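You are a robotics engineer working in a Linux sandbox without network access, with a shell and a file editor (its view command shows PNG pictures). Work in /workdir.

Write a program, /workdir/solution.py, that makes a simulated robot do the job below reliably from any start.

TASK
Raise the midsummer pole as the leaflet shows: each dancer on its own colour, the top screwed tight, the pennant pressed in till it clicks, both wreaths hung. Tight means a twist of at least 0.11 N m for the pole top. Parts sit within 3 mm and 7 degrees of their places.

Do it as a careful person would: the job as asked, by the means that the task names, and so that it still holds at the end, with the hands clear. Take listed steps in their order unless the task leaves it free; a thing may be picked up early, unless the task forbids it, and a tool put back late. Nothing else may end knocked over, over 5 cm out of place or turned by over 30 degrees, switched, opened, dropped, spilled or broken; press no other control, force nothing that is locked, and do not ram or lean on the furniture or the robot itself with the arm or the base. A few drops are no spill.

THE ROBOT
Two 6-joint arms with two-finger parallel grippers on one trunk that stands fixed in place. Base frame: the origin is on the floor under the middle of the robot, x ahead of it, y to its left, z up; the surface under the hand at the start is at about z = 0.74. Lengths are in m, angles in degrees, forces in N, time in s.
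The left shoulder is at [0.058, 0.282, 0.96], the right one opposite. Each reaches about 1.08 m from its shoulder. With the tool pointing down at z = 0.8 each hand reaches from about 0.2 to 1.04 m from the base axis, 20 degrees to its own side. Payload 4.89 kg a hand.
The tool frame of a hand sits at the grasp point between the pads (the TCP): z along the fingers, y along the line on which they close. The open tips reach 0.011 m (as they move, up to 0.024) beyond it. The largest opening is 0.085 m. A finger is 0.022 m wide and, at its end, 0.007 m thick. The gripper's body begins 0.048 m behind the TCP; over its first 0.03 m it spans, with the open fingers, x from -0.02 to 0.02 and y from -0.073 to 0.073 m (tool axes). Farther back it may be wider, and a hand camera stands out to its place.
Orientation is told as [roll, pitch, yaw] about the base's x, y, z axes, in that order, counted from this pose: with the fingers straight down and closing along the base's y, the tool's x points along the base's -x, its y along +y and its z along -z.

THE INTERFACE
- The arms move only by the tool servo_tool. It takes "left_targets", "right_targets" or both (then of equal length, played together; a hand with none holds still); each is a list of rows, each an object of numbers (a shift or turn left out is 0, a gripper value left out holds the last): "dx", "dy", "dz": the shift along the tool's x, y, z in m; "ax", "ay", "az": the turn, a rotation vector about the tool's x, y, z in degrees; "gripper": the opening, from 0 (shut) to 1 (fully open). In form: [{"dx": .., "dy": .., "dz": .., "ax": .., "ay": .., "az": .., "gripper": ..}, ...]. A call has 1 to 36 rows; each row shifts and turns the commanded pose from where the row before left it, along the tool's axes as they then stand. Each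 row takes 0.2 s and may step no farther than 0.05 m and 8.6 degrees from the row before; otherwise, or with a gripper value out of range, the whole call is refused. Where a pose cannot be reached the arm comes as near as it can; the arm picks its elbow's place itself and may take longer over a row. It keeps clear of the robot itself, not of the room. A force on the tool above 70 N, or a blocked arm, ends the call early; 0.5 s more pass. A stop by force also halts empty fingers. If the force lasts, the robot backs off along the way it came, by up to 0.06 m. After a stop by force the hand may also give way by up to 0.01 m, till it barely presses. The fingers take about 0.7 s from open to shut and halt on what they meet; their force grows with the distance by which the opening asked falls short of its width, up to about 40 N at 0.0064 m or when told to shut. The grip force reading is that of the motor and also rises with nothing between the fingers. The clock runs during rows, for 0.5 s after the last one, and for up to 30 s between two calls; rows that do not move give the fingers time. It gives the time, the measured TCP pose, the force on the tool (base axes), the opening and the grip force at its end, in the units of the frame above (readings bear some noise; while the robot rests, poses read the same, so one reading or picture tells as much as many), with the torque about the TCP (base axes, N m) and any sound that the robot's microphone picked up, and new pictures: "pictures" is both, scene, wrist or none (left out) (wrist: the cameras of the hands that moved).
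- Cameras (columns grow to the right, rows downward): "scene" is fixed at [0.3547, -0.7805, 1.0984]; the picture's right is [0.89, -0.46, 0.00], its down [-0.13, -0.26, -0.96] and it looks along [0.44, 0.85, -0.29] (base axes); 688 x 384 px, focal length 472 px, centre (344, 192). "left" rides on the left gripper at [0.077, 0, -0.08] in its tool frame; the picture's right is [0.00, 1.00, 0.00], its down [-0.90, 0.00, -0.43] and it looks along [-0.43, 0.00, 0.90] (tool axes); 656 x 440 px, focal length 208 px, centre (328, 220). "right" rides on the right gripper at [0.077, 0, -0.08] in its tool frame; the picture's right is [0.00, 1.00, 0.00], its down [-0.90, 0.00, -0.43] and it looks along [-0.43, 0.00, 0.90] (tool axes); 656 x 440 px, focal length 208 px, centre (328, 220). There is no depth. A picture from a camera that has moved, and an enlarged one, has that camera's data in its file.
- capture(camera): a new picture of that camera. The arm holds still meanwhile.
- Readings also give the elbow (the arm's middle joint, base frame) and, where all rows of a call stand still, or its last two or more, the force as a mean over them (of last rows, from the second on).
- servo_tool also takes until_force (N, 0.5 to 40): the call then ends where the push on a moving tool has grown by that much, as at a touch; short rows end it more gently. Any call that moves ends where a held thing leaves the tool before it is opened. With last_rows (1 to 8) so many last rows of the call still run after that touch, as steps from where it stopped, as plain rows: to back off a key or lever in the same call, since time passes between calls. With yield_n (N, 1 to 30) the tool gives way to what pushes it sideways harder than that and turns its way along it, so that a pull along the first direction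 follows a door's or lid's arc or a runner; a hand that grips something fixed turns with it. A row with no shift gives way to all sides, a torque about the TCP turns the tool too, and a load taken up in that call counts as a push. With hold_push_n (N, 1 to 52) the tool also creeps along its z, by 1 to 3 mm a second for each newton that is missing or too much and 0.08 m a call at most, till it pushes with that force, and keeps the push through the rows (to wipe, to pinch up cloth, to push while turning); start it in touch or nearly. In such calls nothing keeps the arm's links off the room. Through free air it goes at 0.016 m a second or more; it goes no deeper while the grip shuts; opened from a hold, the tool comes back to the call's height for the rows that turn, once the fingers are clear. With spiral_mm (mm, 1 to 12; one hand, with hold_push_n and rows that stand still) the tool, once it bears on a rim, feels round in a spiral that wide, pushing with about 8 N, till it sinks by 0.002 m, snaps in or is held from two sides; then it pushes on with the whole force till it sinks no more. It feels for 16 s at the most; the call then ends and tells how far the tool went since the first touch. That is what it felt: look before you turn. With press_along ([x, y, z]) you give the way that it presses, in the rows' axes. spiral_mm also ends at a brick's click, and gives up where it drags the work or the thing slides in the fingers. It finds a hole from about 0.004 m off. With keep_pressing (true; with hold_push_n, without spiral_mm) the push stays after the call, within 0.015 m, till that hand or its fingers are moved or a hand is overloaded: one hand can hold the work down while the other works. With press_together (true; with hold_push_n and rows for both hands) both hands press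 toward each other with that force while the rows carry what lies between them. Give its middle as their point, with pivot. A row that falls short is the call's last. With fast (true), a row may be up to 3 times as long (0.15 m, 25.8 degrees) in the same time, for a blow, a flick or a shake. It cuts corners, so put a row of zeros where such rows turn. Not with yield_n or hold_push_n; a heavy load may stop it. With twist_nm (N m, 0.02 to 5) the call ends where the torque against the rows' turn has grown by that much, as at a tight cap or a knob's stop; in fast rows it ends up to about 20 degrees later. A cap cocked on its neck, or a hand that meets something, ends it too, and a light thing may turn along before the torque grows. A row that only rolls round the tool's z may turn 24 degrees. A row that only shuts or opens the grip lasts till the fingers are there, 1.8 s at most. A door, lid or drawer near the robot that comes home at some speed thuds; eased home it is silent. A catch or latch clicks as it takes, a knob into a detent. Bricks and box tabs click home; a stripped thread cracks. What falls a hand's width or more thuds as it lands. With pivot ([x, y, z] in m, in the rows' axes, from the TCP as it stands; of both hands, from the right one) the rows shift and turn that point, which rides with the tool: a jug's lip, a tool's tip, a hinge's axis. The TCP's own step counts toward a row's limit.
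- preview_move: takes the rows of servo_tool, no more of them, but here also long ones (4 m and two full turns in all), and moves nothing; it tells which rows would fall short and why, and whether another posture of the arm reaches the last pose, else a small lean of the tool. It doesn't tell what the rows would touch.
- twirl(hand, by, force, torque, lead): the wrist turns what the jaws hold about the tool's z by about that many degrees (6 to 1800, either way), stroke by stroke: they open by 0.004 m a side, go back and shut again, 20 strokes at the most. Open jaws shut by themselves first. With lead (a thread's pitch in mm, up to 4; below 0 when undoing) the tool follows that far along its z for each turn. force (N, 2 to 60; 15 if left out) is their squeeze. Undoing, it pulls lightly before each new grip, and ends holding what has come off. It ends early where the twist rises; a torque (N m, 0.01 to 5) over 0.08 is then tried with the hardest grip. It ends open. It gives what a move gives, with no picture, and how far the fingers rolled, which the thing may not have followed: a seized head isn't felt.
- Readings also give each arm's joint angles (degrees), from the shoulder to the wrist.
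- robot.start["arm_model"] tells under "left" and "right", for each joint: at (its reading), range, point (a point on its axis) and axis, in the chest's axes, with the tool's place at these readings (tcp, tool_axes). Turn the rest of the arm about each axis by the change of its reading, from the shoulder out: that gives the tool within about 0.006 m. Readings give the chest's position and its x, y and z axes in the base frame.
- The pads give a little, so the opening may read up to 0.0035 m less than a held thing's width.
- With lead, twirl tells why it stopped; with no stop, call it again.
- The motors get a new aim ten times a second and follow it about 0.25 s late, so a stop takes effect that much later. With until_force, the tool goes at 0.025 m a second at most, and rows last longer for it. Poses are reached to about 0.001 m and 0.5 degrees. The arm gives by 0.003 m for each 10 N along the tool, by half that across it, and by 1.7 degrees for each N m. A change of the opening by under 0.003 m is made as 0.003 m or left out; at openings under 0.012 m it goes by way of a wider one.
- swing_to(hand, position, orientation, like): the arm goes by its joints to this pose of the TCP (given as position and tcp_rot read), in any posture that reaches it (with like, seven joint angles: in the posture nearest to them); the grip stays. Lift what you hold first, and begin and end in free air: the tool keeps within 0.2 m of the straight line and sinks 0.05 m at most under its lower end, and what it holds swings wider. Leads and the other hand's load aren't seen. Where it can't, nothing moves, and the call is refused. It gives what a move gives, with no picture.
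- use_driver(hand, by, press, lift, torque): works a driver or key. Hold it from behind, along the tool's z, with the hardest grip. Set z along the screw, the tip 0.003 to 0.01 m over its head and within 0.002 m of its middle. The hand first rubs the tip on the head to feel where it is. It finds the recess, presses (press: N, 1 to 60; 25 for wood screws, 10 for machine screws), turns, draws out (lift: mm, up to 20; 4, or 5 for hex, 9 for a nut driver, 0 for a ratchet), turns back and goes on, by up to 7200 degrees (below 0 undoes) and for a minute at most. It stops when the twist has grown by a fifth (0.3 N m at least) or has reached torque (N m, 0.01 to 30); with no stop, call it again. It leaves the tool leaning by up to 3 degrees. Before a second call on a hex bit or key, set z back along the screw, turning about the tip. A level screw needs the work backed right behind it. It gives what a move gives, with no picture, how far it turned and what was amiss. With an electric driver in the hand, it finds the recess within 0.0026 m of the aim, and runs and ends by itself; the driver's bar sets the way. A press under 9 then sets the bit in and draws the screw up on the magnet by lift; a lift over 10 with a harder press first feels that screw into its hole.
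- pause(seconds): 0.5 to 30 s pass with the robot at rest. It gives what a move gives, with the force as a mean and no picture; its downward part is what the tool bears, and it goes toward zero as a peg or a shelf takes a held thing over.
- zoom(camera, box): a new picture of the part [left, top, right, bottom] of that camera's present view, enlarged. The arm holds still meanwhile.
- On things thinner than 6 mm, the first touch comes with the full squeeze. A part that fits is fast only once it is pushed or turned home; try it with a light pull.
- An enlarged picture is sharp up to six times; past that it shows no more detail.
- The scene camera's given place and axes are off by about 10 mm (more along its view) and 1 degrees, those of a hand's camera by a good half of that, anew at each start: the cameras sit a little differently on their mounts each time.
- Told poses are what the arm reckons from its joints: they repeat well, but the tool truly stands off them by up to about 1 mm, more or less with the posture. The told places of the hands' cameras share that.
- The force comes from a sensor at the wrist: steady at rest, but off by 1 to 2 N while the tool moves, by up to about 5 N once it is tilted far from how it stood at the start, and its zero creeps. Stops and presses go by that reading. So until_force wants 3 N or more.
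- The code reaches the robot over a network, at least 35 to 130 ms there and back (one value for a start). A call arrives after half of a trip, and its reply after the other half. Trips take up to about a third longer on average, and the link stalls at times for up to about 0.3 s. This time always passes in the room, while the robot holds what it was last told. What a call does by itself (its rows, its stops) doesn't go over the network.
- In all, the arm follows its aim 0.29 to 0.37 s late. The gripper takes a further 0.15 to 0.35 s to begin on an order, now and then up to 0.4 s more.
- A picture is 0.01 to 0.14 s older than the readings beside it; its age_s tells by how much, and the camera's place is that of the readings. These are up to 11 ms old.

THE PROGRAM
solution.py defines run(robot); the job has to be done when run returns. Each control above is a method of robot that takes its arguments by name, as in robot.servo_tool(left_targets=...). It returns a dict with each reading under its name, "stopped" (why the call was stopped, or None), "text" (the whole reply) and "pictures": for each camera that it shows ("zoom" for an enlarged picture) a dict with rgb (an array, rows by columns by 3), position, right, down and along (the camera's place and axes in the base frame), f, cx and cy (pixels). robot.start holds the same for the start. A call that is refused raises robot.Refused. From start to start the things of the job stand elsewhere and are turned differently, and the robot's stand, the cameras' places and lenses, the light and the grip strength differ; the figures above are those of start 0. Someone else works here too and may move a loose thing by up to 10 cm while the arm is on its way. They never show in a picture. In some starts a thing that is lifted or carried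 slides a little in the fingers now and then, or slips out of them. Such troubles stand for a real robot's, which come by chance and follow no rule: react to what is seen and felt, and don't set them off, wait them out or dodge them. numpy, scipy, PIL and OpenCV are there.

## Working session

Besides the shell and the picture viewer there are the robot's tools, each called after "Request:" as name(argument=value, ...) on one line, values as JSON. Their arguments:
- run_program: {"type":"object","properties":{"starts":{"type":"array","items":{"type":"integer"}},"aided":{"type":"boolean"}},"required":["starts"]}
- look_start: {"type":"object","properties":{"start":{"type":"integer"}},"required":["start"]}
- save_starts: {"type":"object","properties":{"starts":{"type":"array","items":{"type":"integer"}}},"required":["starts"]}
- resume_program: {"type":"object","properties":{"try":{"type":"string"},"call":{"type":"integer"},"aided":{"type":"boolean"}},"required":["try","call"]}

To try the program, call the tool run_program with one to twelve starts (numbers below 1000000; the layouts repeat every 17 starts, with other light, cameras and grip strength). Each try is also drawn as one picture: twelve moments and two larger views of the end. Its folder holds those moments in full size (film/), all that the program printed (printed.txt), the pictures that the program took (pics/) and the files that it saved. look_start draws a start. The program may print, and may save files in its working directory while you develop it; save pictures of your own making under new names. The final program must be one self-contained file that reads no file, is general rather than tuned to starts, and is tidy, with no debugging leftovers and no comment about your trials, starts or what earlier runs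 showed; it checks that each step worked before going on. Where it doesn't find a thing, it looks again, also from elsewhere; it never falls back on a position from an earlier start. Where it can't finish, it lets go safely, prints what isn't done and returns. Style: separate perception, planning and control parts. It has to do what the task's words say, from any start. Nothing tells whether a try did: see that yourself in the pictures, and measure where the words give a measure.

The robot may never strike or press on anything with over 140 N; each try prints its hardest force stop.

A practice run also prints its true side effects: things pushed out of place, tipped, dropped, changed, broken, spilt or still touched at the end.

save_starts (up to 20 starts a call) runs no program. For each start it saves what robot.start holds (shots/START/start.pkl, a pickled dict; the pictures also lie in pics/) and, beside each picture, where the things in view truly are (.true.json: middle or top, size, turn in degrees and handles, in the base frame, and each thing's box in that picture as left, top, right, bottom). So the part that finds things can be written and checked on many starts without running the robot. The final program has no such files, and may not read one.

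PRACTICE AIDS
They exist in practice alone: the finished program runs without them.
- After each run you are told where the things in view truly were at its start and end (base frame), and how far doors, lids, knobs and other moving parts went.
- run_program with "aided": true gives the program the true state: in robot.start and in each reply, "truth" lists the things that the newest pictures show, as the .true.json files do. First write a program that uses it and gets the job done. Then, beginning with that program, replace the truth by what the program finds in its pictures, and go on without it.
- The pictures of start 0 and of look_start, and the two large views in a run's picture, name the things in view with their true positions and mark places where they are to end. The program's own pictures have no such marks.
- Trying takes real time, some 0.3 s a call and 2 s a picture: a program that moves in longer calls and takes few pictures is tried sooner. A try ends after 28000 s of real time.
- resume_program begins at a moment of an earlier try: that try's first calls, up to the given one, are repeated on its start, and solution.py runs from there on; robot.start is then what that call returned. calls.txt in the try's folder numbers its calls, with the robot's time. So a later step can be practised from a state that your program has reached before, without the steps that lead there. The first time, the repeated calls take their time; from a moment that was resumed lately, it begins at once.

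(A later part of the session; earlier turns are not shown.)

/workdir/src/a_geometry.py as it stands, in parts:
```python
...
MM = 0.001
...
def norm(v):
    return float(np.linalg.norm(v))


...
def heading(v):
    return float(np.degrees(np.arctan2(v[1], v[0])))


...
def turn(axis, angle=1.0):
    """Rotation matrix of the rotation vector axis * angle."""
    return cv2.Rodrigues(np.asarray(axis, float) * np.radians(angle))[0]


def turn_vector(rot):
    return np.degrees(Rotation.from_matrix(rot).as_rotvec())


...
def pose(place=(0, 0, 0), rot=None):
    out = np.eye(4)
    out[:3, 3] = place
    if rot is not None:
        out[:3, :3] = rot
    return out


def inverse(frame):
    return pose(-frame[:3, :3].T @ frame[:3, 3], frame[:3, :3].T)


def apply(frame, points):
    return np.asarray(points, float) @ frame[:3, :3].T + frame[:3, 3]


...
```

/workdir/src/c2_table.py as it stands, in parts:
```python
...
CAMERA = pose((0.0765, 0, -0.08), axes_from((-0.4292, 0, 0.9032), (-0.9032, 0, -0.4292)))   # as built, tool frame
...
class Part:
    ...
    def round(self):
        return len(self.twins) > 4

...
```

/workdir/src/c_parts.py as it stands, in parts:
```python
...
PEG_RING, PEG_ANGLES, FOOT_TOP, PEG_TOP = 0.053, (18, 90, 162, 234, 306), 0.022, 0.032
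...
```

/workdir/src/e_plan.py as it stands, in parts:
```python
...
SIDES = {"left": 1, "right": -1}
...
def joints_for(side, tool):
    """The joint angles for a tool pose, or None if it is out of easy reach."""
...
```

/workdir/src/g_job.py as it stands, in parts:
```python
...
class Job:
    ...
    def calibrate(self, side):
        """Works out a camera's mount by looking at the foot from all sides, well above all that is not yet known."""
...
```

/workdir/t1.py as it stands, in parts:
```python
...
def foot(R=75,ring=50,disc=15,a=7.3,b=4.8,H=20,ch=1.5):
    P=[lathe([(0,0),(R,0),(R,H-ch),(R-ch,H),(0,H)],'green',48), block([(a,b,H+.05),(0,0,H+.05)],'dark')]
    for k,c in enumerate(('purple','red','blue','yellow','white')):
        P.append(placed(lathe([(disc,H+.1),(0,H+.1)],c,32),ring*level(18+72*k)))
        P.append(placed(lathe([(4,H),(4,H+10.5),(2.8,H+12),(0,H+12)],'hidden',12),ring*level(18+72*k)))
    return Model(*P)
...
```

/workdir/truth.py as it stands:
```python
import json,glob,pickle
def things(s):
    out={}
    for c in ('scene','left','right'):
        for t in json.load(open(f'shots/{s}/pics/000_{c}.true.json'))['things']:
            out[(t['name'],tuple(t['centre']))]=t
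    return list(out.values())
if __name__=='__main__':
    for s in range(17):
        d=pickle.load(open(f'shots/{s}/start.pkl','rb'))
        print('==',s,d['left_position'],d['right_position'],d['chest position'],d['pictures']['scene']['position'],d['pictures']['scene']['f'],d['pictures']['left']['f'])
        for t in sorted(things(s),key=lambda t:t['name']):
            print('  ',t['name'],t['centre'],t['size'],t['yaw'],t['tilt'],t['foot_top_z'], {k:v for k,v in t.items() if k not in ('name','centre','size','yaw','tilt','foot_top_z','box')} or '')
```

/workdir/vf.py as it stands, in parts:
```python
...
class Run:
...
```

```bash
cd /workdir && cat src/d_vision.py; cat vf.py; cat mont.py
```

```text
# =============================================================================
# PERCEPTION: pictures, colours, and the fitting of models to pictures
# =============================================================================
# Each paint as (log red/green, log blue/green, log brightness) against the table top, and its spread.
SHADES = np.array([
    [(-0.34, -0.33, -0.62), (0.14, 0.17, 0.55)],    # green
    [(-0.40, -0.29, -0.88), (0.19, 0.20, 0.55)],    # leaf
    [(0.08, -0.15, -0.12), (0.07, 0.12, 0.35)],     # wood
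    [(0.18, -0.66, -0.50), (0.16, 0.38, 0.55)],     # brass
    [(-0.20, -0.20, -1.80), (0.35, 0.35, 0.65)],    # dark
    [(0.15, -0.09, -0.08), (0.09, 0.13, 0.35)],     # skin
    [(1.00, -0.03, -0.78), (0.32, 0.25, 0.45)],     # red
    [(-0.44, 0.58, -0.72), (0.27, 0.22, 0.45)],     # blue
    [(0.16, -1.00, -0.32), (0.12, 0.38, 0.38)],     # yellow
    [(0.29, 0.70, -0.68), (0.18, 0.24, 0.45)],      # purple
    [(-0.02, 0.06, 0.03), (0.06, 0.08, 0.34)],      # white
    [(0.32, -0.30, -0.65), (0.14, 0.20, 0.45)],     # brown
    [(-0.10, 0.17, -1.26), (0.16, 0.22, 0.55)],     # slate
    [(0.00, 0.00, -9.00), (0.10, 0.10, 0.10)],      # hidden
])


def shade_of(rgb):
    """Colours that are already divided by the table's colour, as shades."""
    logs = np.log(np.maximum(rgb, 0) + 0.04)
    bright = np.log(np.maximum(rgb.mean(axis=-1), 0) + 0.04)
    return np.stack([logs[..., 0] - logs[..., 1], logs[..., 2] - logs[..., 1], bright], axis=-1)


def likeness(shade, paint, gloom=0.0):
    """From 0 to 1: how well a shade goes with a paint (an index, or an array of them) that may lie in gloom."""
    miss = shade - SHADES[paint, 0]
    miss[..., 2] -= np.clip(miss[..., 2], -gloom, 0)
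    return np.exp(-0.5 * np.maximum(((miss / SHADES[paint, 1]) ** 2).sum(axis=-1) - 2.0, 0))


def tint_of(rgb):
    """How a colour stands out from the table top and its shadows; strong colours are toned down."""
    tint = shade_of(rgb)
    tint[..., 2] = 0.35 * np.minimum(tint[..., 2] + 0.25, 0)
    return tint / np.sqrt(np.linalg.norm(tint, axis=-1, keepdims=True) + 0.15)


def paint_colours(paints):
    """The colours of paints against the table top; -1 is the table itself."""
    shade = np.where(np.asarray(paints)[..., None] < 0, 0.0, SHADES[paints, 0])
    rgb = np.exp(shade[..., [0, 2, 1]] * [1, 0, 1])
    return np.maximum(rgb / rgb.mean(axis=-1, keepdims=True) * np.exp(shade[..., 2:]) - 0.04, 0)


def exposure(rgb):
    """How bright the table top comes out in a picture that is divided by its usual colour."""
    shade = shade_of(rgb[::6, ::6])
    plain = (np.abs(shade[..., 0]) < 0.08) & (np.abs(shade[..., 1]) < 0.1) & (shade[..., 2] > -0.7)
    return float(np.clip(np.exp(np.median(shade[plain][:, 2])), 0.7, 1.4)) if plain.mean() > 0.1 else 1.0


class View:
    """A picture with the pose of the camera that took it."""

    def __init__(self, picture, camera, table_colour):
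        self.rgb = np.asarray(picture["rgb"], np.float32)[..., :3] / np.asarray(table_colour, np.float32)
        self.rgb /= exposure(self.rgb)
        self.f = picture["f"]
        self.middle = np.array([picture["cx"], picture["cy"]])
        self.size = np.array(self.rgb.shape[1::-1])
        self.camera = camera
        self.side, self.tool = None, None       # the hand that bears the camera, and its pose
        self.in_hand = []           # (model, pose) of its fingers and of what they hold
        self.screens = []           # (model, pose) of all things that may hide what is sought
        self.gloom = 0.0            # how much darker than in the open what is sought may be (log)
        self.blurred, self.tints, self.explained = {}, None, set()

    @property
    def eye(self):
        return self.camera[:3, 3]

    def project(self, points):
        """Pixels and depths of points in the base frame."""
        local = (np.asarray(points) - self.eye) @ self.camera[:3, :3]
        return self.f * local[..., :2] / np.maximum(local[..., 2:], 1e-3) + self.middle, local[..., 2]

    def rays(self, pixels):
        flat = (np.asarray(pixels, float) - self.middle) / self.f
        return np.concatenate([flat, np.ones_like(flat[..., :1])], axis=-1) @ self.camera[:3, :3].T

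    def on_level(self, pixels, height):
        """Where the rays through pixels meet a level plane."""
        rays = self.rays(pixels)
        return self.eye + rays * ((height - self.eye[2]) / np.minimum(rays[..., 2:], -1e-3))

    def within(self, pixels, margin=1.0):
        return ((pixels > margin) & (pixels < self.size - margin)).all(axis=-1)

    def colours(self, pixels, blur=0.0):
        blur = round(blur * 2) / 2
        if blur not in self.blurred:
            self.blurred[blur] = cv2.GaussianBlur(self.rgb, (0, 0), blur) if blur else self.rgb
        image = self.blurred[blur]
        spot = np.clip(pixels - 0.5, 0, self.size - 1.001)
        col, row = spot[..., 0].astype(int), spot[..., 1].astype(int)
        u, v = (spot[..., 0] - col)[..., None], (spot[..., 1] - row)[..., None]
        return ((image[row, col] * (1 - u) + image[row, col + 1] * u) * (1 - v)
                + (image[row + 1, col] * (1 - u) + image[row + 1, col + 1] * u) * v)


def cast(view, things, pixels):
    """Depth and paint of the nearest of the posed models at each pixel (inf and -1 where there is none)."""
    depths, paints = np.full(len(pixels), np.inf), np.full(len(pixels), -1)
    for model, frame in things:
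        spots, depth = view.project(apply(frame, model.points))
        if not len(pixels) or (spots.min(0) > pixels.max(0)).any() or (spots.max(0) < pixels.min(0)).any():
            continue
        facing = ((apply(inverse(frame), view.eye) - model.middles) * model.normals).sum(axis=1) > 0
        shown = np.flatnonzero(facing & (depth[model.faces] > 0.004).all(axis=1))
        corners = spots[model.faces[shown]]
        low, high = corners.min(axis=1), corners.max(axis=1)
        u, v = pixels[:, :1], pixels[:, 1:]
        pixel, face = np.nonzero((u >= low[:, 0]) & (u <= high[:, 0]) & (v >= low[:, 1]) & (v <= high[:, 1]))
        to = corners[face] - pixels[pixel, None]
        ahead, behind = np.roll(to, -1, axis=1), np.roll(to, 1, axis=1)
        shares = ahead[..., 0] * behind[..., 1] - ahead[..., 1] * behind[..., 0]
        total = shares.sum(axis=1, keepdims=True)
        shares = shares / np.where(np.abs(total) < 1e-9, np.nan, total)
        hit = (shares >= -1e-6).all(axis=1)
        pixel, face = pixel[hit], shown[face[hit]]
        found = 1 / (shares[hit] / depth[model.faces[face]]).sum(axis=1)
        nearer = np.flatnonzero(found < depths[pixel])
        nearer = nearer[np.argsort(-found[nearer])]
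        depths[pixel[nearer]], paints[pixel[nearer]] = found[nearer], model.paints[face[nearer]]
    return depths, paints


def outline(view, model, frame, count=260):
    """Visible points on the model's outlines and colour borders.

    Gives the points (model frame), their pixels, the outward normals there and the paints within and without."""
    facing = ((apply(inverse(frame), view.eye) - model.middles) * model.normals).sum(axis=1) > 0
    one, other = model.edge_faces.T
    border = facing[one] & facing[other] & ((model.paints[one] != model.paints[other]) | (one == other))
    edges = np.flatnonzero((facing[one] != facing[other]) | border)
    ends = model.points[model.edges[edges]]
    spots, _ = view.project(apply(frame, ends))
    along = spots[:, 1] - spots[:, 0]
    lengths = np.linalg.norm(along, axis=1) * view.within(spots, -0.5 * view.size.max()).any(axis=1) + 1e-9
    count = int(np.clip(lengths.sum() / 2, 1, count))
    marks = (np.arange(count) + 0.5) / count * lengths.sum()
    which = np.searchsorted(np.cumsum(lengths), marks)
    share = 1 - (np.cumsum(lengths)[which] - marks) / lengths[which]
    points = ends[which, 0] + share[:, None] * (ends[which, 1] - ends[which, 0])
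    pixels, depths = view.project(apply(frame, points))
    normals = along[which, ::-1] * [1, -1] / lengths[which, None]
    step = 0.00035 * view.f / np.maximum(depths, 0.01)[:, None] * normals
    hits, paints = cast(view, [(model, frame)], np.vstack([pixels - step, pixels + step]))
    hits, paints = hits.reshape(2, -1), paints.reshape(2, -1)
    flip = np.abs(hits[1] - depths) < np.abs(hits[0] - depths)
    normals[flip] *= -1
    inner, outer = np.where(flip, paints[::-1], paints)
    good = (inner != outer) & (inner >= 0) & (hits.min(axis=0) > depths - 0.004) & view.within(pixels, 3)
    good &= (inner != PAINT["hidden"]) & (outer != PAINT["hidden"]) & (depths > 0.02)
    if view.screens:
        around = np.vstack([pixels + 0.0015 * view.f / np.maximum(depths, 0.01)[:, None] * way
                            for way in ((1, 0), (-1, 0), (0, 1), (0, -1))])
        good &= cast(view, view.screens, around)[0].reshape(4, -1).min(axis=0) > depths + 0.004
    return points[good], pixels[good], normals[good], inner[good], outer[good]


def find_edges(view, pixels, normals, inner, outer, reach):
    """Seeks, along each normal, the step between the two paints. Gives offsets (px) and their merits."""
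    stride = max(0.5, reach / 12)
    side = 5 if stride < 0.75 else 3
    count = int(np.ceil(reach / stride)) + side
    offsets = np.arange(-count, count + 1) * stride
    spots = pixels[:, None] + offsets[None, :, None] * normals[:, None]
    tangents = (normals[:, ::-1] * [1, -1])[:, None] * max(1.0, stride)
    profile = sum(view.colours(spots + way * tangents, 0.5 * stride if stride > 1 else 0) for way in (-1, 0, 1)) / 3
    windows = np.lib.stride_tricks.sliding_window_view(profile, 2 * side + 1, axis=1)
    before, after = windows[..., :side // 2 + 1].mean(axis=-1), windows[..., -(side // 2 + 1):].mean(axis=-1)
    shade_in, shade_out = shade_of(before), shade_of(after)
    contrast = np.linalg.norm((shade_in - shade_out) * [2.5, 2.5, 1.0], axis=-1)
    across = unit_rows(before - after)
    slope = ((windows[..., side - 1] - windows[..., side + 1]) * across).sum(axis=-1)
    merit = likeness(shade_in, inner[:, None], view.gloom) * (1.3 - likeness(shade_out, inner[:, None], view.gloom))
    merit *= np.where(outer[:, None] < 0, 1.0, likeness(shade_out, outer[:, None], view.gloom))
    merit *= contrast / (contrast + 0.35) * view.within(spots[:, side:-side])
    centres = offsets[side:-side]
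    sharp = np.sqrt(np.clip(slope / np.maximum(np.linalg.norm(before - after, axis=-1), 0.08), 0, 1))
    best = np.argmax(merit * sharp * np.exp(-0.5 * (centres / reach) ** 2), axis=1)
    rows = np.arange(len(best))
    fall = -np.diff(np.einsum("nck,nc->nk", windows[rows, best], across[rows, best]), axis=1)
    fall = np.maximum(fall - 0.3 * fall.max(axis=1, keepdims=True), 0) + 1e-9
    fine = (fall * (np.arange(2 * side) - side + 0.5)).sum(axis=1) / fall.sum(axis=1) * stride
    return centres[best] + fine, merit[rows, best]


def unit_rows(vectors):
    return vectors / np.maximum(np.linalg.norm(vectors, axis=-1, keepdims=True), 1e-9)


def match(view, model, frame, reach):
    """Model points, the edge pixels found for them within reach (m), normals and merits."""
    points, pixels, normals, inner, outer = outline(view, model, frame)
    if not len(points):
        return points, pixels, normals, np.zeros(0)
    scale = view.f / max(view.project(apply(frame, points))[1].mean(), 0.02)
    offsets, merits = find_edges(view, pixels, normals, inner, outer, max(1.5, reach * scale))
    return points, pixels + offsets[:, None] * normals, normals, np.where(merits > 0.08, merits, 0)


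class Fit:
    """A model's pose, the share of its outline that was found in place, and how much the pictures resemble it."""

    def __init__(self, frame, support, score):
        self.frame, self.support, self.score = frame, support, score
        self.facing = None      # of a dancer: the heading in which it looks


def fit(views, model, frame, spread, reaches=(0.006, 0.003, 0.0015, 0.0008, 0.0005), axes=np.eye(3), pivot=None,
        spin=0.0):
    """Fits the model's pose to the views.

    spread says how far the pose may be off: three shifts (m) and three turns (degrees) along axes, about pivot.
    spin is a further turn about the model's own z."""
    pivot = apply(frame, model.centre) if pivot is None else pivot
    spread = np.maximum(np.r_[spread[:3], np.radians(spread[3:]), np.radians(spin)], 1e-7)
    change, now, support = np.zeros(7), frame, 0.0
    for reach in reaches:
        matches = [(view, *match(view, model, now, reach)) for view in views]
        if sum(np.count_nonzero(found[-1]) for found in matches) < 8:
            return Fit(now, 0.0, 0.0)
        for _ in range(4):
            slopes, misses, merits, slack = [], [], [], []
            for view, points, edges, normals, merit in matches:
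                world = apply(now, points)
                pixels, depths = view.project(world)
                pull = np.c_[normals, -(normals * (pixels - view.middle)).sum(axis=1) / view.f] @ view.camera[:3, :3].T
                slopes.append(np.c_[pull @ axes, np.cross(world - pivot - axes @ change[:3], pull) @ axes,
                                    np.cross(world - now[:3, 3], pull) @ now[:3, 2]])
                misses.append(((edges - pixels) * normals).sum(axis=1) * depths / view.f)
                merits.append(merit)
                slack.append(np.maximum(0.4 * reach, 0.5 * depths / view.f))
            slopes, misses, merits, slack = map(np.concatenate, (slopes, misses, merits, slack))
            weights = merits / (1 + (misses / slack) ** 2) ** 2 / (2 * slack) ** 2
            normal = slopes.T @ (slopes * weights[:, None]) + np.diag(spread ** -2)
            change += np.linalg.solve(normal, slopes.T @ (weights * misses) - change / spread ** 2)
            now = shifted(turned(frame, turn(np.degrees(axes @ change[3:6])), pivot), axes @ change[:3])
            now = now @ pose(rot=turn(Z, np.degrees(change[6])))
        support = np.mean((merits > 0) & (np.abs(misses) < np.maximum(1.6 * slack, 0.0004)))
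    return Fit(now, float(support), resemblance(views, model, now))


def resemblance(views, model, frame):
    """Up to 1: how well the model explains what stands out from the known things; nan if it is out of sight."""
    agree = total = seen = 0.0
    for view in views:
        pixels, depths = view.project(apply(frame, model.points))
        if depths.min() < 0.02:
            continue
        scale = view.f / depths.mean()
        low, high = np.clip([pixels.min(axis=0) - 0.005 * scale, pixels.max(axis=0) + 0.005 * scale], 0, view.size)
        step = max(0.001 * scale, 1.0, np.sqrt(np.prod(high - low) / 4000))
        grid = np.stack(np.meshgrid(*(np.arange(a, b, step) for a, b in zip(low, high))), axis=-1)
        if min(grid.shape[:2]) < 4:
            continue
        (depth, paint), (other_depth, other_paint) = (
            [out.reshape(grid.shape[:2]) for out in cast(view, things, grid.reshape(-1, 2))]
            for things in ([(model, frame)], view.screens))
        shows = depth < other_depth + 0.001
        shows &= np.isfinite(depth)
        both = np.where(shows, paint, other_paint)
        margin = np.ones((2 * int(0.003 * scale / step + 1) + 1,) * 2)
        used = (cv2.dilate(shows.astype(np.uint8), margin) > 0) & (shows | ~np.isfinite(depth))
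        used &= cv2.dilate((both == PAINT["hidden"]).astype(np.uint8), np.ones((3, 3))) == 0
        drawn, known = (tint_of(cv2.GaussianBlur(paint_colours(paints), (0, 0), max(0.7, 1.2 / step)))
                        for paints in (both, np.where(shows & (other_paint == PAINT["hidden"]), -1, other_paint)))
        drawn, shown = (drawn - known)[used], (tint_of(view.colours(grid, min(0.6 * step, 4))) - known)[used]
        area = (step / scale) ** 2
        agree += 2 * area * (drawn * shown).sum()
        total += area * (drawn ** 2 + shown ** 2).sum()
        seen = max(seen, area * (used & shows).sum())
    return agree / total if seen > 0.04 * model.areas.sum() else np.nan


def blank_known(view):
    """Works out the view's tints, and blanks them where they are those of the known things."""
    known = {(id(model), (inverse(view.camera) @ frame).tobytes()): (model, frame) for model, frame in view.screens}
    if view.tints is None or view.explained - set(known):
        view.tints, view.explained = tint_of(cv2.GaussianBlur(view.rgb, (0, 0), 0.7)), set()
    for model, frame in (thing for mark, thing in known.items() if mark not in view.explained):
        pixels = view.project(apply(frame, model.points))[0]
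        low, high = np.clip([pixels.min(axis=0) - 3, pixels.max(axis=0) + 3], 0, view.size).astype(int)
        if (high - low).min() > 3:
            grid = np.stack(np.meshgrid(*(np.arange(a, b, 2) + 1.0 for a, b in zip(low, high))), axis=-1)
            lots = np.array_split(grid.reshape(-1, 2), grid.size // 8000 + 1)
            paints = np.concatenate([cast(view, [(model, frame)], lot)[1] for lot in lots]).reshape(grid.shape[:2])
            tints = view.tints[low[1]:high[1], low[0]:high[0]]
            for paint in np.unique(paints[paints >= 0]):
                where = cv2.dilate(np.kron(paints == paint, np.ones((2, 2))).astype(np.uint8), np.ones((5, 5))) > 0
                alike = tints @ unit(tint_of(paint_colours(paint))) > 0.8 * np.linalg.norm(tints, axis=-1)
                tints[where[:len(tints), :tints.shape[1]] & (alike | (paint == PAINT["hidden"]))] = 0
    view.explained = set(known)


def probes(model, rest, count):
    """A few spots of each paint of a resting model, and some just off its surface: points, normals, paints."""
    points, normals = apply(rest, model.spots), model.normals[model.spot_faces] @ rest[:3, :3].T
    paints = model.paints[model.spot_faces]
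    usable = (normals[:, 2] > -0.4) & (paints != PAINT["hidden"])
    weights = np.cumsum(usable / np.sqrt(np.bincount(paints)[paints]))
    on = np.searchsorted(weights, (np.arange(count) + 0.5) / count * weights[-1])
    beside = points + 0.004 * normals
    off = np.flatnonzero(usable & (normals[:, 2] < 0.7) & (cKDTree(points).query(beside)[0] > 0.0035))
    off = off[np.linspace(0, len(off) - 1, min(count // 2, len(off))).astype(int)]
    return np.r_[points[on], beside[off]], normals[np.r_[on, off]], np.r_[paints[on], np.full(len(off), -1)]


def agreement(view, points, normals, paints, places, yaws):
    """A quick resemblance, from probes alone, for many places and yaws at once."""
    turns = Rotation.from_euler("z", yaws[:, None], degrees=True).as_matrix()
    pixels = view.project(places[:, None] + points @ turns.transpose(0, 2, 1))[0]
    facing = np.einsum("nk,nkd->nd", unit_rows(view.eye - places - points.mean(axis=0) * Z), turns) @ normals.T
    weights = np.maximum(np.where(paints < 0, 1.5 - 3 * np.abs(facing), facing), 0)
    col, row = np.moveaxis(np.clip(pixels, 0, view.size - 1).astype(int), -1, 0)
    shown, drawn = view.tints[row, col] * view.within(pixels)[..., None], tint_of(paint_colours(paints))
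    agree = np.einsum("nk,nkd,kd->n", weights, shown, drawn)
    return 2 * agree / (np.einsum("nk,nkd,nkd->n", weights, shown, shown) + weights @ (drawn ** 2).sum(axis=1) + 1e-6)


def best_by_cell(places, scores, cell, each, count):
    """Indices of the best scores, with only so many from each cell of the table."""
    cells = np.round(places[:, :2] / cell) @ [1, 1e4]
    order = np.lexsort((-scores, cells))
    order = order[np.arange(len(order)) - np.searchsorted(cells[order], cells[order]) < each]
    return order[np.argsort(-scores[order])[:count]]


def proposals(view, model, rest, key, allowed, grain):
    """Poses, with their quick scores, that put a spot of the key paint on a pixel of about that colour."""
    keyed = np.flatnonzero(model.paints[model.spot_faces] == PAINT[key])
    points = apply(rest, model.spots[keyed])
    anchor = points[np.argmax(model.normals[model.spot_faces[keyed]] @ rest[2, :3] + 20 * points[:, 2])]
    sought = tint_of(paint_colours(PAINT[key]))
    along = view.tints @ unit(sought)
    like = (along > 0.45 * norm(sought)) & (along > 0.85 * np.linalg.norm(view.tints, axis=-1))
    ground = view.on_level(np.argwhere(like)[:, ::-1] + 0.5, anchor[2])
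    ground = ground[np.unique(np.round(ground[:, :2] / grain) @ [1, 1e4], return_index=True)[1]]
    ground = ground[allowed(ground)]
    if not len(ground):
        return []
    steps = int(np.clip(1.2 * np.pi * np.linalg.norm(apply(rest, model.points)[:, :2], axis=1).max() / grain, 8, 90))
    circle = np.arange(steps) * 360 / steps
    places = (ground[:, None] - np.array([turn(Z, yaw) @ anchor for yaw in circle])).reshape(-1, 3)
    yaws = np.tile(circle, len(ground))
    for count, each, keep in ((20, 60, 2500), (160, 2, 40)):
        probed = probes(model, rest, count)
        scores = np.concatenate([agreement(view, *probed, places[at:at + 5000], yaws[at:at + 5000])
                                 for at in range(0, len(places), 5000)])
        best = best_by_cell(places, scores, 5 * grain, each, keep)
        places, yaws, scores = places[best], yaws[best], scores[best]
    return [(score, pose(place, turn(Z, yaw)) @ rest) for score, place, yaw in zip(scores, places, yaws)]


def distinct(model, entries, spacing, count):
    """The best of the (score, pose) entries, leaving out those that are close to a better one."""
    kept, marks = [], np.zeros((0, 8, 3))
    for score, frame in sorted(entries, key=lambda entry: -entry[0]):
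        mark = apply(frame, model.spots[::len(model.spots) // 8][:8])
        if len(kept) < count and (np.linalg.norm(marks - mark, axis=-1).max(axis=-1) > spacing).all():
            kept.append((score, frame))
            marks = np.vstack([marks, mark[None]])
    return kept


def search(views, model, rests, key, allowed, grain=0.003):
    """The likeliest poses, best first, of a model that rests in one of the given ways and may be turned at will."""
    for view in views:
        blank_known(view)
    entries = [entry for view, rest in itertools.product(views, rests)
               for entry in proposals(view, model, rest, key, allowed, grain)]
    entries = distinct(model, entries, grain, 400)
    places = np.array([apply(frame, model.centre) for _, frame in entries]).reshape(-1, 3)
    chosen = best_by_cell(places, np.array([score for score, _ in entries]), 15 * grain, 4, 30)
    entries = [(np.nan_to_num(resemblance(views, model, entries[index][1])), entries[index][1]) for index in chosen]
    return distinct(model, entries, 4 * grain, 8)
# offline access to the fits of a run:  vf.py RUN call[:index] ...
import sys,glob,pickle,numpy as np,cv2
from PIL import Image
from mont import mont
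np.set_printoptions(precision=2,suppress=True,linewidth=160)
G=globals()
for _n in 'a_geometry b_mesh c_parts c2_table d_vision d2_sight e_plan'.split(): exec(compile(open(f'/workdir/src/{_n}.py').read(),_n,'exec'),G)
from dev import overlay
class Run:
    def __init__(s,name):
        s.dir=glob.glob(f'/workdir/runs/{name}*')[0] if '_' not in name else f'/workdir/runs/{name}'; s.name=name
        vars(s).update(pickle.load(open(s.dir+'/log.pkl','rb'))); s.files={}
        fs=sorted(glob.glob(s.dir+'/pics/*.png'),key=lambda f:int(f.split('/')[-1].split('_')[0])); fs=[f for f in fs if not f.split('/')[-1].startswith('000_')]
        cs=[i for i,e in enumerate(s.log) if e[0] in('zoom','capture')]; s.files=dict(zip(cs[::-1],fs[::-1]))
    def state(s,call):
        return next(e[2] for e in s.log[call::-1] if 'left_opening' in e[2])
    def view(s,call):
        name,k,out=s.log[call]; side=k['camera']; pic=dict(list(out['pictures'].values())[0]); pic['rgb']=np.array(Image.open(s.files[call]).convert('RGB'))
        st=s.state(call); tool=pose(st[side+'_position'],Rotation.from_euler('xyz',st[side+'_tcp_rot'],degrees=True).as_matrix()@DOWN)
        v=View(pic,tool@s.mounts[side],s.colours[side]); v.tool=tool; v.side=side; v.in_hand=[(fingers_model(st[side+'_opening']),tool)]; v.screens=v.in_hand; v.raw=pic['rgb']
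        return v
    def of(s,f):
        v=s.view(f['call']); v.screens=v.in_hand+[(PARTS[n].model,T) for n,T in f['screens'] if n]; return v
    def at(s,call): return [f for f in s.fits if f['call']==call]
def show(v,name,frame,reach=None,gamma=.6):
    keep=v.rgb; v.rgb=np.clip(keep,0,9)**gamma; v2=v.blurred
    img=overlay(G,v,[(PARTS[name].model,frame)],1,None,None); v.rgb=keep
    if reach:
        _,e,_,me=match(v,PARTS[name].model,frame,reach)
        for u in e[me>0]: cv2.circle(img,(int(u[0]),int(u[1])),1,(0,255,255),-1)
    return img
if __name__=='__main__':
    ims=[]
    for a in sys.argv[1:]:
        if 'start' in a: R=Run(a); continue
        c,_,i=a.partition(':'); fs=R.at(int(c)-1)      # numbers as in trace.txt
        if not fs: ims.append(R.view(int(c)-1).raw); continue
        f=fs[int(i or 0)]; ims.append(show(R.of(f),f['name'],f['out'],.001))
    mont(ims,'/workdir/tmp/m.png',2 if len(ims)<5 else 3,1 if len(ims)<5 else .75)
import sys
from PIL import Image, ImageDraw
def mont(files,out,cols=3,scale=1.0,label=True):
    ims=[Image.open(f).convert('RGB') if isinstance(f,str) else Image.fromarray(f) for f in files]
    ims=[m.resize((int(m.width*scale),int(m.height*scale)),Image.LANCZOS) if scale!=1 else m for m in ims]
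    w=max(m.width for m in ims);h=max(m.height for m in ims)
    W=Image.new('RGB',(w*cols,h*((len(ims)+cols-1)//cols)))
    for i,m in enumerate(ims):
        if label and isinstance(files[i],str): ImageDraw.Draw(m).text((3,3),files[i].split('/')[-1],fill=(255,0,255))
        W.paste(m,(w*(i%cols),h*(i//cols)))
    W.save(out)
if __name__=='__main__':
    mont(sys.argv[3:],'tmp/m.png',int(sys.argv[1]),float(sys.argv[2]))
```

```bash
cd /workdir && export OMP_NUM_THREADS=1 OPENBLAS_NUM_THREADS=1 && python vf.py 018_start25 19 21 23 25 27 29 31 && grep -h "mount" runs/01[78]_start*/trace.txt | cut -c1-150
```

```text
  29   76.6     ~ mount [-2.08 6.45 4.68] [-0.48 0.33 0.23] foot [788.2 43.2 740.2] n 7 miss 1.01
  46  136.4     ~ mount [0.08 -1.11 4.07] [0.38 0.20 0.18] foot [788.0 42.7 740.4] n 7 miss 0.74
 437 1022.3       !! ['stopped in row 19 (left hand): the torque grew by the amount asked; the commanded pose is now the measured one']
  31   78.6     ~ mount [2.11 -0.89 8.24] [-0.41 0.27 0.37] foot [880.0 103.5 739.8] n 7 miss 0.62
  47  135.9     ~ mount [4.08 -4.57 -2.10] [-0.35 -0.46 0.26] foot [880.6 103.6 740.3] n 7 miss 0.61
  30   79.0     ~ mount [1.83 2.90 4.35] [-0.15 -0.28 0.05] foot [900.6 -35.7 740.2] n 7 miss 0.40
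  46  135.7     ~ mount [-0.94 -2.65 0.02] [0.39 0.45 0.14] foot [900.3 -35.5 740.3] n 7 miss 0.55
 344  762.6       !! ['stopped in row 22 (right hand): the torque grew by the amount asked; the commanded pose is now the measured one']
  31   78.4     ~ mount [3.88 -3.23 -2.58] [0.34 -0.80 -0.32] foot [903.7 15.7 740.2] n 7 miss 0.44
  49  136.7     ~ mount [-1.02 1.44 -7.52] [-0.11 0.30 -0.84] foot [903.3 15.2 740.0] n 7 miss 0.43
 301  652.3       !! ['stopped in row 22 (left hand): the torque grew by the amount asked; the commanded pose is now the measured one']
  31   77.1     ~ mount [-0.08 -1.27 0.87] [-0.13 -0.25 -0.08] foot [880.8 103.8 740.4] n 7 miss 0.39
  48  134.6     ~ mount [8.84 -5.98 -8.06] [-0.15 0.20 0.21] foot [880.8 104.3 740.1] n 7 miss 0.58
 419  879.2       !! ['stopped in row 19 (left hand): the torque grew by the amount asked; the commanded pose is now the measured one']
  31   78.0     ~ mount [5.37 -0.46 0.18] [0.25 -0.29 -0.05] foot [882.6 54.8 741.4] n 7 miss 0.38
  47  134.8     ~ mount [1.78 1.10 14.49] [-0.45 0.16 0.18] foot [882.2 55.2 740.1] n 7 miss 0.54
 424  874.1       !! ['stopped in row 20 (left hand): the torque grew by the amount asked; the commanded pose is now the measured one']
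  31   76.7     ~ mount [-0.95 2.30 10.42] [0.29 0.70 -0.05] foot [732.3 -7.1 742.0] n 7 miss 4.57
  60  157.0     ~ mount [-1.03 2.26 10.44] [0.27 0.73 -0.04] foot [732.4 -7.0 741.8] n 7 miss 4.33
  97  247.8     ~ mount [-0.93 2.25 10.71] [0.30 0.66 0.01] foot [732.5 -7.2 741.6] n 7 miss 4.46
  31   76.5     ~ mount [1.68 -1.32 -5.82] [0.28 0.10 -0.02] foot [859.1 4.9 739.3] n 7 miss 1.18
  47  132.8     ~ mount [-8.34 -3.89 -8.65] [0.21 -0.12 0.58] foot [859.5 4.9 740.2] n 7 miss 0.40
 401  878.0       !! ['stopped in row 23 (right hand): the torque grew by the amount asked; the commanded pose is now the measured one']
  31   76.6     ~ mount [1.14 -0.15 0.78] [0.02 0.44 -0.28] foot [789.7 82.1 739.9] n 7 miss 0.38
  47  132.8     ~ mount [0.59 -1.28 17.95] [-0.45 0.01 -0.46] foot [790.4 82.2 740.1] n 7 miss 0.40
 437  907.0       !! ['stopped in row 20 (left hand): the torque grew by the amount asked; the commanded pose is now the measured one']
  33   79.5     ~ mount [0.98 1.69 5.12] [-0.18 0.31 -0.12] foot [877.6 49.9 740.4] n 7 miss 0.28
  48  135.7     ~ mount [-8.70 6.84 -6.63] [0.15 -0.34 0.13] foot [877.5 49.7 740.3] n 7 miss 0.31
 423  907.5       !! ['stopped in row 23 (right hand): the torque grew by the amount asked; the commanded pose is now the measured one']
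  31   77.4     ~ mount [-1.79 3.74 8.81] [0.28 0.70 -0.08] foot [845.3 -110.0 741.2] n 7 miss 1.29
  48  136.8     ~ mount [0.57 -0.30 1.95] [-0.26 -0.26 0.45] foot [844.3 -110.0 740.3] n 7 miss 0.39
 397  868.9       !! ['stopped in row 20 (right hand): the torque grew by the amount asked; the commanded pose is now the measured one']
  33   77.9     ~ mount [-0.50 -1.18 -4.95] [0.21 0.13 0.39] foot [829.8 -128.4 740.5] n 7 miss 0.55
  48  135.3     ~ mount [5.49 0.13 4.91] [0.11 -0.29 0.39] foot [829.6 -128.4 740.1] n 7 miss 0.60
 449  932.9       !! ['stopped in row 18 (left hand): the torque grew by the amount asked; the commanded pose is now the measured one']
```

View /workdir/tmp/m.png

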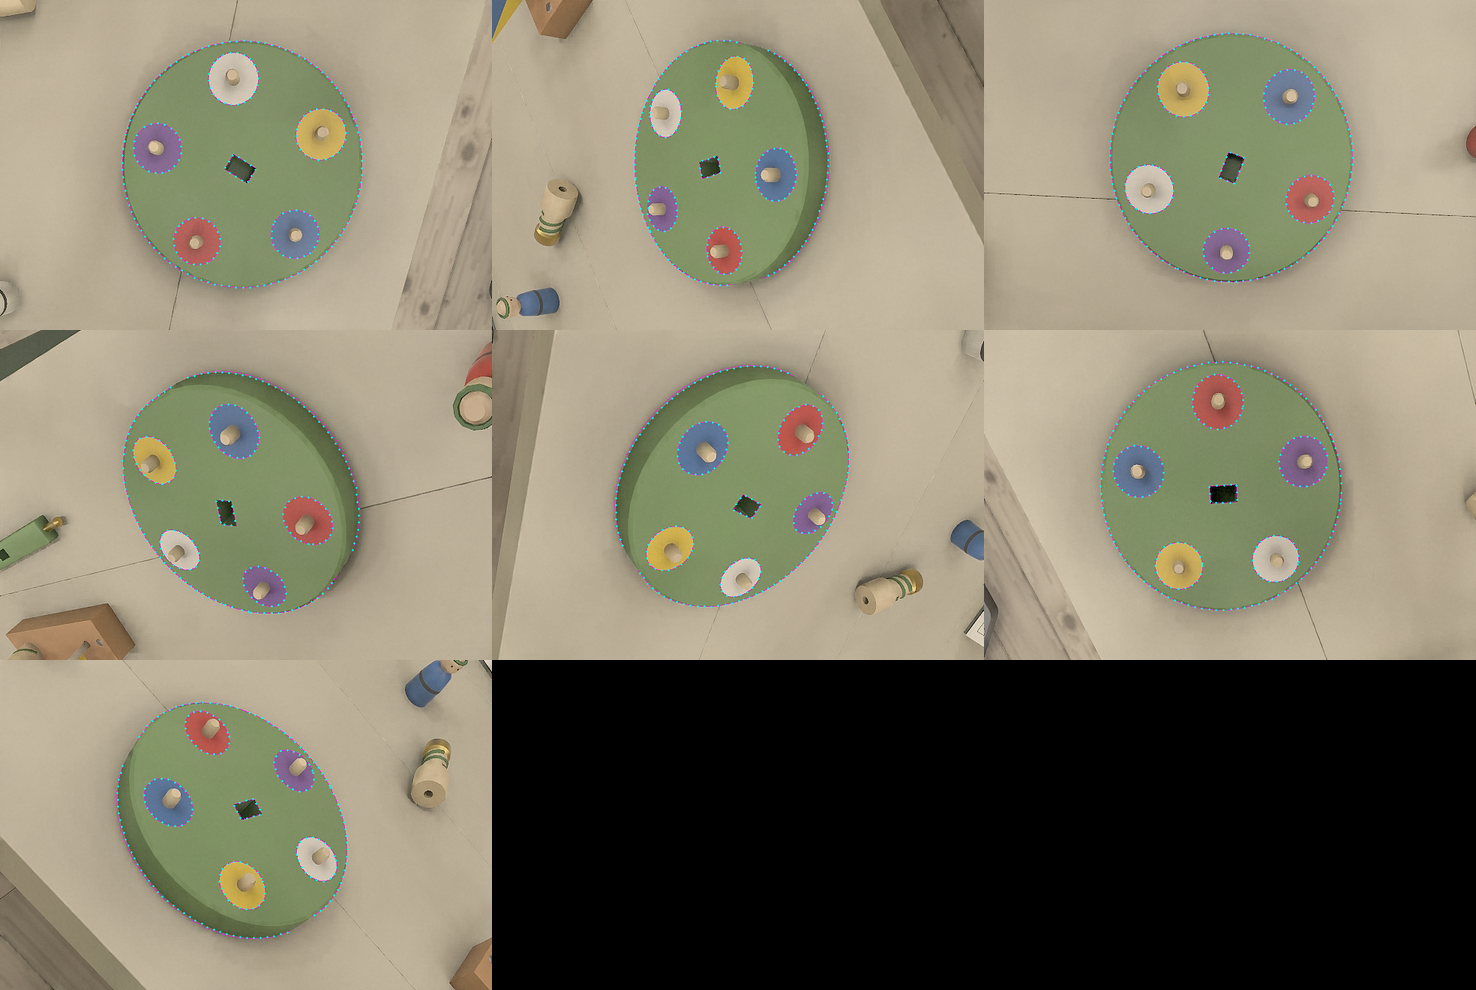

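```bash
cd /workdir && export OMP_NUM_THREADS=1 OPENBLAS_NUM_THREADS=1 && cat > t21.py <<'E'
from vf import *
import truth
def sight(R,lo,hi):
    return [(f['tool'], inverse(f['camera'])@f['out']) for f in R.fits if lo<=f['call']<hi and f['name']=='foot' and f['spread'][0]==0.015]
for run,lo,hi in (('018_start25',17,32),('018_start25',45,61),('018_start27',17,32),('018_start31',17,32),('017_start0',17,30)):
    R=Run(run); s=sight(R,lo,hi)
    f0=s[0][0]@CAMERA@s[0][1]; foot=pose((f0[0,3],f0[1,3],.74),turn(Z,heading(f0[:3,0])))
    m,f,miss=calibrate(s,foot); print(run,len(s),miss*1e3,f[:3,3]*1e3)
    for tool,seen in s:
        e=inverse(f)@tool@m@seen; cam=(tool@m)
        d=f[:3,:3]@(apply(e,FOOT_TOP*Z)-FOOT_TOP*Z)
        print('  miss',d*1e3,'cam',d@cam[:3,:3]*1e3,'rot',turn_vector(e[:3,:3]),'seen',seen[:3,3]*1e3,'J',joints_for('left',tool).round(0))
    print(R.log[lo+1][2]['pictures'] if R.log[lo+1][0]=='zoom' else '')
E
python t21.py
```

```text
018_start25 7 4.562473709931538 [732.34  -7.1  741.98]
  miss [-0.07 -0.26  0.54] cam [ 0.1  -0.15 -0.57] rot [-0.76  0.42 -0.12] seen [ -3.   -73.19 328.93] J [ -15.   28.   81.  120.  -13. -118.]
  miss [-0.22 -0.59  0.13] cam [-0.18 -0.6  -0.14] rot [-0.12  0.15 -0.14] seen [ -3.14 -99.53 446.21] J [  3.  -2. 130. 157. -34. -59.]
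  miss [-0.23  0.49  0.62] cam [ 0.51 -0.01 -0.65] rot [-0.19  0.5   0.11] seen [  1.02 -72.26 309.3 ] J [-21.  57.  27.  77.  -3. -23.]
  miss [1.23 0.5  1.58] cam [ 0.19  1.89 -0.79] rot [-0.15 -0.15  0.18] seen [ -2.7  -88.89 406.9 ] J [  3.  21.  90. 113. -34.  29.]
  miss [ 0.19 -0.07 -1.81] cam [-0.74 -1.08  1.26] rot [ 0.09 -0.02  0.02] seen [ -4.7  -95.58 407.54] J [-26.   7. 117. 158.   5.  50.]
  miss [-0.36  0.15 -0.7 ] cam [-0.44 -0.19  0.65] rot [-0.32  0.08  0.06] seen [ -5.72 -78.35 329.44] J [-29.  42.  54.  99.  10.  83.]
  miss [-0.04 -0.1  -4.56] cam [-2.16  1.49  3.73] rot [ 0.08  0.32 -0.09] seen [  -7.94 -105.76  470.29] J [-56.  20. 108. 151.  48.  83.]
{'zoom': {'position': array([0.71, 0.01, 1.09]), 'right': array([-0.97, -0.22, -0.06]), 'down': array([-0.22,  0.96,  0.16]), 'along': array([ 0.02,  0.17, -0.99]), 'f': 661.7, 'cx': 329.8, 'cy': 375.2, 'age_s': 0.127}}
018_start25 7 4.322297973658453 [732.4   -7.   741.74]
  miss [-0.06 -0.05  0.81] cam [ 0.03  0.09 -0.81] rot [-0.57  0.44 -0.09] seen [ -1.46 -72.81 329.06] J [ -15.   29.   81.  120.  -13. -118.]
  miss [-0.56 -1.01  0.01] cam [-0.06 -1.14 -0.2 ] rot [-0.17  0.17 -0.17] seen [  -3.89 -100.07  445.71] J [  2.  -2. 129. 157. -34. -59.]
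  miss [-0.53  0.3   0.73] cam [ 0.33 -0.29 -0.84] rot [-0.25  0.5   0.15] seen [  1.   -72.04 309.66] J [-21.  58.  26.  76.  -3. -23.]
  miss [1.82 0.39 2.  ] cam [ 0.18  2.63 -0.72] rot [-0.14 -0.24  0.24] seen [ -3.77 -91.14 405.17] J [  3.  21.  90. 113. -34.  28.]
  miss [ 0.37 -0.46 -1.27] cam [-0.45 -0.45  1.25] rot [ 0.03 -0.08  0.  ] seen [ -4.12 -94.94 407.41] J [-26.   8. 116. 157.   5.  50.]
  miss [-0.01  0.04 -0.47] cam [-0.06 -0.16  0.44] rot [-0.4   0.05  0.02] seen [ -5.45 -79.04 329.64] J [-29.  43.  53.  98.  10.  83.]
  miss [-0.07  0.23 -4.32] cam [-2.27  1.2   3.48] rot [ 0.14  0.35 -0.07] seen [  -8.39 -106.23  469.84] J [-56.  20. 107. 151.  48.  83.]

018_start27 7 1.1777332072359716 [859.06   4.93 739.3 ]
  miss [-0.02  0.13  0.39] cam [-0.05  0.18 -0.36] rot [ 0.02  0.12 -0.02] seen [  7.05 -77.86 346.12] J [ -11.   43.   57.  111.  -12. -120.]
  miss [-0.69 -0.42 -0.17] cam [ 0.43 -0.64 -0.3 ] rot [ 0.06  0.1  -0.05] seen [  -0.46 -106.91  461.8 ] J [  1.  12. 114. 160. -30. -66.]
  miss [-0.06  0.08  0.28] cam [ 0.09  0.1  -0.26] rot [-0.04  0.1   0.  ] seen [ -8.64 -75.92 324.83] J [-19.  61.  23.  88.   2. -27.]
  miss [ 0.22 -0.01  0.32] cam [-0.08  0.36 -0.08] rot [-0.06 -0.01  0.05] seen [-11.08 -94.55 427.96] J [  4.  34.  71. 110. -34.  23.]
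  miss [ 0.11 -0.02 -0.24] cam [-0.04 -0.13  0.23] rot [-0.07 -0.04  0.03] seen [-10.27 -83.7  426.32] J [-21.  20. 100. 154.   6.  49.]
  miss [ 0.06  0.31 -1.14] cam [-0.69  0.07  0.95] rot [ 0.1   0.05 -0.02] seen [ -1.9  -93.06 482.44] J [-46.  31.  92. 150.  46.  88.]
  miss [ 0.   -0.16 -0.03] cam [0.14 0.06 0.06] rot [ 0.02  0.12 -0.01] seen [  1.32 -62.63 350.79] J [-22.  46.  50. 109.   7. 130.]
{'zoom': {'position': array([0.84, 0.03, 1.09]), 'right': array([-0.95, -0.31, -0.06]), 'down': array([-0.32,  0.94,  0.16]), 'along': array([ 0.01,  0.17, -0.99]), 'f': 661.1, 'cx': 326.9, 'cy': 375.3, 'age_s': 0.041}}
018_start31 7 1.2894134340826224 [ 845.31 -109.97  741.19]
  miss [ 0.1  -0.05  0.01] cam [-0.09 -0.07 -0.02] rot [ 0.2  -0.05 -0.05] seen [ -5.08 -78.48 332.48] J [ -19.   51.   43.  105.  -12. -121.]
  miss [ 0.28  0.15 -0.49] cam [0.21 0.18 0.51] rot [-0.02 -0.13  0.01] seen [  -5.64 -100.19  452.87] J [ -8.  18. 108. 159. -29. -68.]
  miss [-0.28 -0.27 -0.68] cam [-0.02 -0.61  0.5 ] rot [-0.04 -0.03 -0.07] seen [ -2.67 -91.43 413.57] J [ -5.  40.  62. 108. -33.  21.]
  miss [0.08 0.05 0.58] cam [ 0.35  0.31 -0.34] rot [-0.07 -0.14  0.03] seen [ -0.43 -92.81 412.73] J [-29.  25.  92. 151.   7.  48.]
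  miss [ 0.03 -0.11  1.28] cam [ 0.71 -0.35 -1.02] rot [-0.1  -0.26  0.02] seen [  -1.35 -108.11  470.93] J [-53.  36.  85. 148.  46.  90.]
  miss [-0.31 -0.02  0.53] cam [-0.04  0.4  -0.47] rot [ 0.1  -0.03  0.02] seen [ -1.01 -79.68 331.72] J [-30.  55.  34. 101.   7. 130.]
  miss [ 0.04  0.25 -0.93] cam [-0.79 -0.24  0.5 ] rot [ 0.04 -0.01  0.02] seen [  -3.22 -105.55  451.08] J [ -6.  20. 105. 159. -29. 139.]
{'zoom': {'position': array([ 0.82, -0.09,  1.09]), 'right': array([-0.98, -0.19, -0.06]), 'down': array([-0.2 ,  0.97,  0.16]), 'along': array([ 0.03,  0.17, -0.99]), 'f': 664.0, 'cx': 328.6, 'cy': 375.4, 'age_s': 0.017}}
017_start0 6 0.9859380635991475 [788.19  43.18 740.22]
  miss [ 0.06 -0.4  -0.  ] cam [-0.17 -0.35  0.08] rot [ 0.06  0.08 -0.02] seen [   1.21 -112.66  451.63] J [  6.   2. 126. 158. -33. -61.]
  miss [-0.28  0.27  0.4 ] cam [ 0.31 -0.01 -0.47] rot [-0.17  0.09 -0.03] seen [  0.34 -81.69 315.92] J [-19.  43.  55. 102.   2. -27.]
  miss [0.15 0.37 0.02] cam [ 0.34  0.13 -0.16] rot [0.06 0.02 0.01] seen [  -0.79 -104.51  413.17] J [  7.  24.  87. 113. -34.  27.]
  miss [-0.22 -0.19 -0.14] cam [-0.31  0.06  0.04] rot [0.07 0.   0.02] seen [  -1.76 -102.02  412.8 ] J [-21.  10. 113. 157.   5.  50.]
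  miss [-0.07 -0.26  0.23] cam [ 0.03  0.32 -0.14] rot [-0.01  0.16 -0.  ] seen [ -2.2  -84.2  336.11] J [-24.  46.  47.  95.  10.  83.]
  miss [ 0.39  0.19 -0.88] cam [-0.31 -0.11  0.93] rot [-0.03  0.08  0.02] seen [  -2.63 -113.91  472.28] J [-50.  23. 105. 152.  47.  85.]
{'zoom': {'position': array([0.51, 0.19, 1.09]), 'right': array([-0.66,  0.34, -0.67]), 'down': array([0.32, 0.94, 0.16]), 'along': array([ 0.68, -0.11, -0.73]), 'f': 911.7, 'cx': 328.7, 'cy': 426.7, 'age_s': 0.13}}
```

```bash
cd /workdir && export OMP_NUM_THREADS=1 OPENBLAS_NUM_THREADS=1 && cat > t21.py <<'E'
from vf import *
import os
def sight(R,side):
    out=[]
    for f in R.fits:
        if f['name']=='foot' and f['spread'][0]==0.015 and R.log[f['call']][1]['camera']==side: out.append((f['tool'], inverse(f['camera'])@f['out']))
    return out[:7]
def cal(sightings,foot,sc,loss='linear'):
    def solved(x): return CAMERA @ pose(x[:3] * MM, turn(x[3:6])), pose(foot[:3, 3] + x[6:9] * MM, turn(Z, x[9]) @ foot[:3, :3])
    def misses(x):
        mount, frame = solved(x)
        errors = [inverse(frame) @ tool @ mount @ pose(seen[:3,3]*[1,1,1+x[10]/100],seen[:3,:3]) for tool, seen in sightings]
        return np.array([np.r_[apply(error, FOOT_TOP * Z) - FOOT_TOP * Z, turn_vector(error[:3, :3])] for error in errors])
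    def weighed(x): return np.r_[(misses(x) / np.repeat([0.0004, 0.15], 3)).ravel(), x[:6] / np.repeat([8, 0.8], 3), x[8] / 3, x[10]/sc]
    r=least_squares(weighed,np.zeros(11),loss=loss); x=r.x; m=misses(x)
    return x,np.linalg.norm(m[:,:3],axis=1).max()*1e3,np.linalg.norm(m[:,3:],axis=1).max(),r.cost
for d in sorted(glob.glob('runs/01[78]_start*')):
    R=Run(d.split('/')[1])
    for side in SIDES:
        s=sight(R,side)
        if not s: continue
        f0=s[0][0]@CAMERA@s[0][1]; foot=pose((f0[0,3],f0[1,3],.74),turn(Z,heading(f0[:3,0])))
        a=cal(s,foot,1e-4); b=cal(s,foot,3)
        print(d[5:],side[0],'miss %.2f rot %.2f cost %.0f z %.1f mz %.1f | miss %.2f rot %.2f cost %.0f z %.1f mz %.1f scale %.2f%%'%(*a[1:],a[0][8],a[0][2],*b[1:],b[0][8],b[0][2],b[0][10]))
E
python t21.py
```

```text
017_start0 l miss 0.95 rot 0.26 cost 11 z 0.1 mz 4.7 | miss 0.57 rot 0.27 cost 8 z 0.1 mz 6.9 scale -0.58%
017_start0 r miss 0.71 rot 0.13 cost 5 z 0.4 mz 4.1 | miss 0.28 rot 0.12 cost 3 z 0.5 mz 6.6 scale -0.61%
017_start2 l miss 0.60 rot 0.20 cost 7 z -0.2 mz 8.2 | miss 0.55 rot 0.20 cost 6 z -0.2 mz 9.5 scale -0.32%
017_start2 r miss 0.52 rot 0.12 cost 4 z 0.4 mz -2.1 | miss 0.52 rot 0.12 cost 4 z 0.4 mz -1.2 scale -0.25%
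017_start4 l miss 0.39 rot 0.13 cost 3 z 0.2 mz 4.4 | miss 0.30 rot 0.13 cost 2 z 0.2 mz 5.1 scale -0.19%
017_start4 r miss 0.53 rot 0.18 cost 4 z 0.2 mz 0.0 | miss 0.53 rot 0.18 cost 4 z 0.2 mz -0.0 scale 0.02%
017_start6 l miss 0.45 rot 0.18 cost 5 z 0.2 mz -2.6 | miss 0.39 rot 0.18 cost 5 z 0.2 mz -1.7 scale -0.21%
017_start6 r miss 0.39 rot 0.16 cost 4 z 0.0 mz -7.5 | miss 0.41 rot 0.16 cost 4 z 0.0 mz -6.9 scale -0.18%
018_start19 l miss 0.36 rot 0.15 cost 3 z 0.4 mz 0.8 | miss 0.33 rot 0.15 cost 3 z 0.4 mz 1.7 scale -0.21%
018_start19 r miss 0.55 rot 0.11 cost 5 z 0.1 mz -8.1 | miss 0.45 rot 0.11 cost 5 z 0.1 mz -8.7 scale 0.17%
018_start24 l miss 0.36 rot 0.19 cost 5 z 1.4 mz 0.2 | miss 0.35 rot 0.19 cost 5 z 1.4 mz 0.9 scale -0.19%
018_start24 r miss 0.50 rot 0.10 cost 5 z 0.1 mz 14.5 | miss 0.51 rot 0.10 cost 5 z 0.1 mz 14.3 scale 0.06%
018_start25 l miss 3.50 rot 0.89 cost 113 z 0.7 mz 11.0 | miss 2.54 rot 0.87 cost 93 z 0.7 mz 17.4 scale -1.67%
018_start27 l miss 1.08 rot 0.13 cost 10 z -1.0 mz -5.6 | miss 0.91 rot 0.13 cost 8 z -1.0 mz -3.7 scale -0.50%
018_start27 r miss 0.39 rot 0.13 cost 5 z 0.2 mz -8.7 | miss 0.26 rot 0.12 cost 4 z 0.2 mz -7.6 scale -0.28%
018_start28 l miss 0.36 rot 0.15 cost 3 z -0.1 mz 0.8 | miss 0.41 rot 0.16 cost 3 z -0.1 mz 1.7 scale -0.21%
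018_start28 r miss 0.38 rot 0.14 cost 6 z 0.2 mz 17.9 | miss 0.37 rot 0.14 cost 6 z 0.2 mz 18.2 scale -0.08%
018_start29 l miss 0.28 rot 0.16 cost 3 z 0.5 mz 5.1 | miss 0.29 rot 0.16 cost 3 z 0.5 mz 5.6 scale -0.12%
018_start29 r miss 0.32 rot 0.10 cost 4 z 0.3 mz -6.6 | miss 0.29 rot 0.10 cost 3 z 0.3 mz -5.3 scale -0.34%
018_start31 l miss 1.17 rot 0.26 cost 18 z 1.3 mz 8.8 | miss 1.21 rot 0.26 cost 18 z 1.3 mz 9.0 scale -0.07%
018_start31 r miss 0.39 rot 0.11 cost 2 z 0.3 mz 2.0 | miss 0.36 rot 0.11 cost 2 z 0.3 mz 2.6 scale -0.15%
018_start33 l miss 0.49 rot 0.15 cost 4 z 0.4 mz -4.9 | miss 0.32 rot 0.15 cost 3 z 0.5 mz -3.6 scale -0.33%
018_start33 r miss 0.55 rot 0.09 cost 4 z 0.1 mz 4.9 | miss 0.51 rot 0.09 cost 4 z 0.1 mz 6.2 scale -0.33%
```

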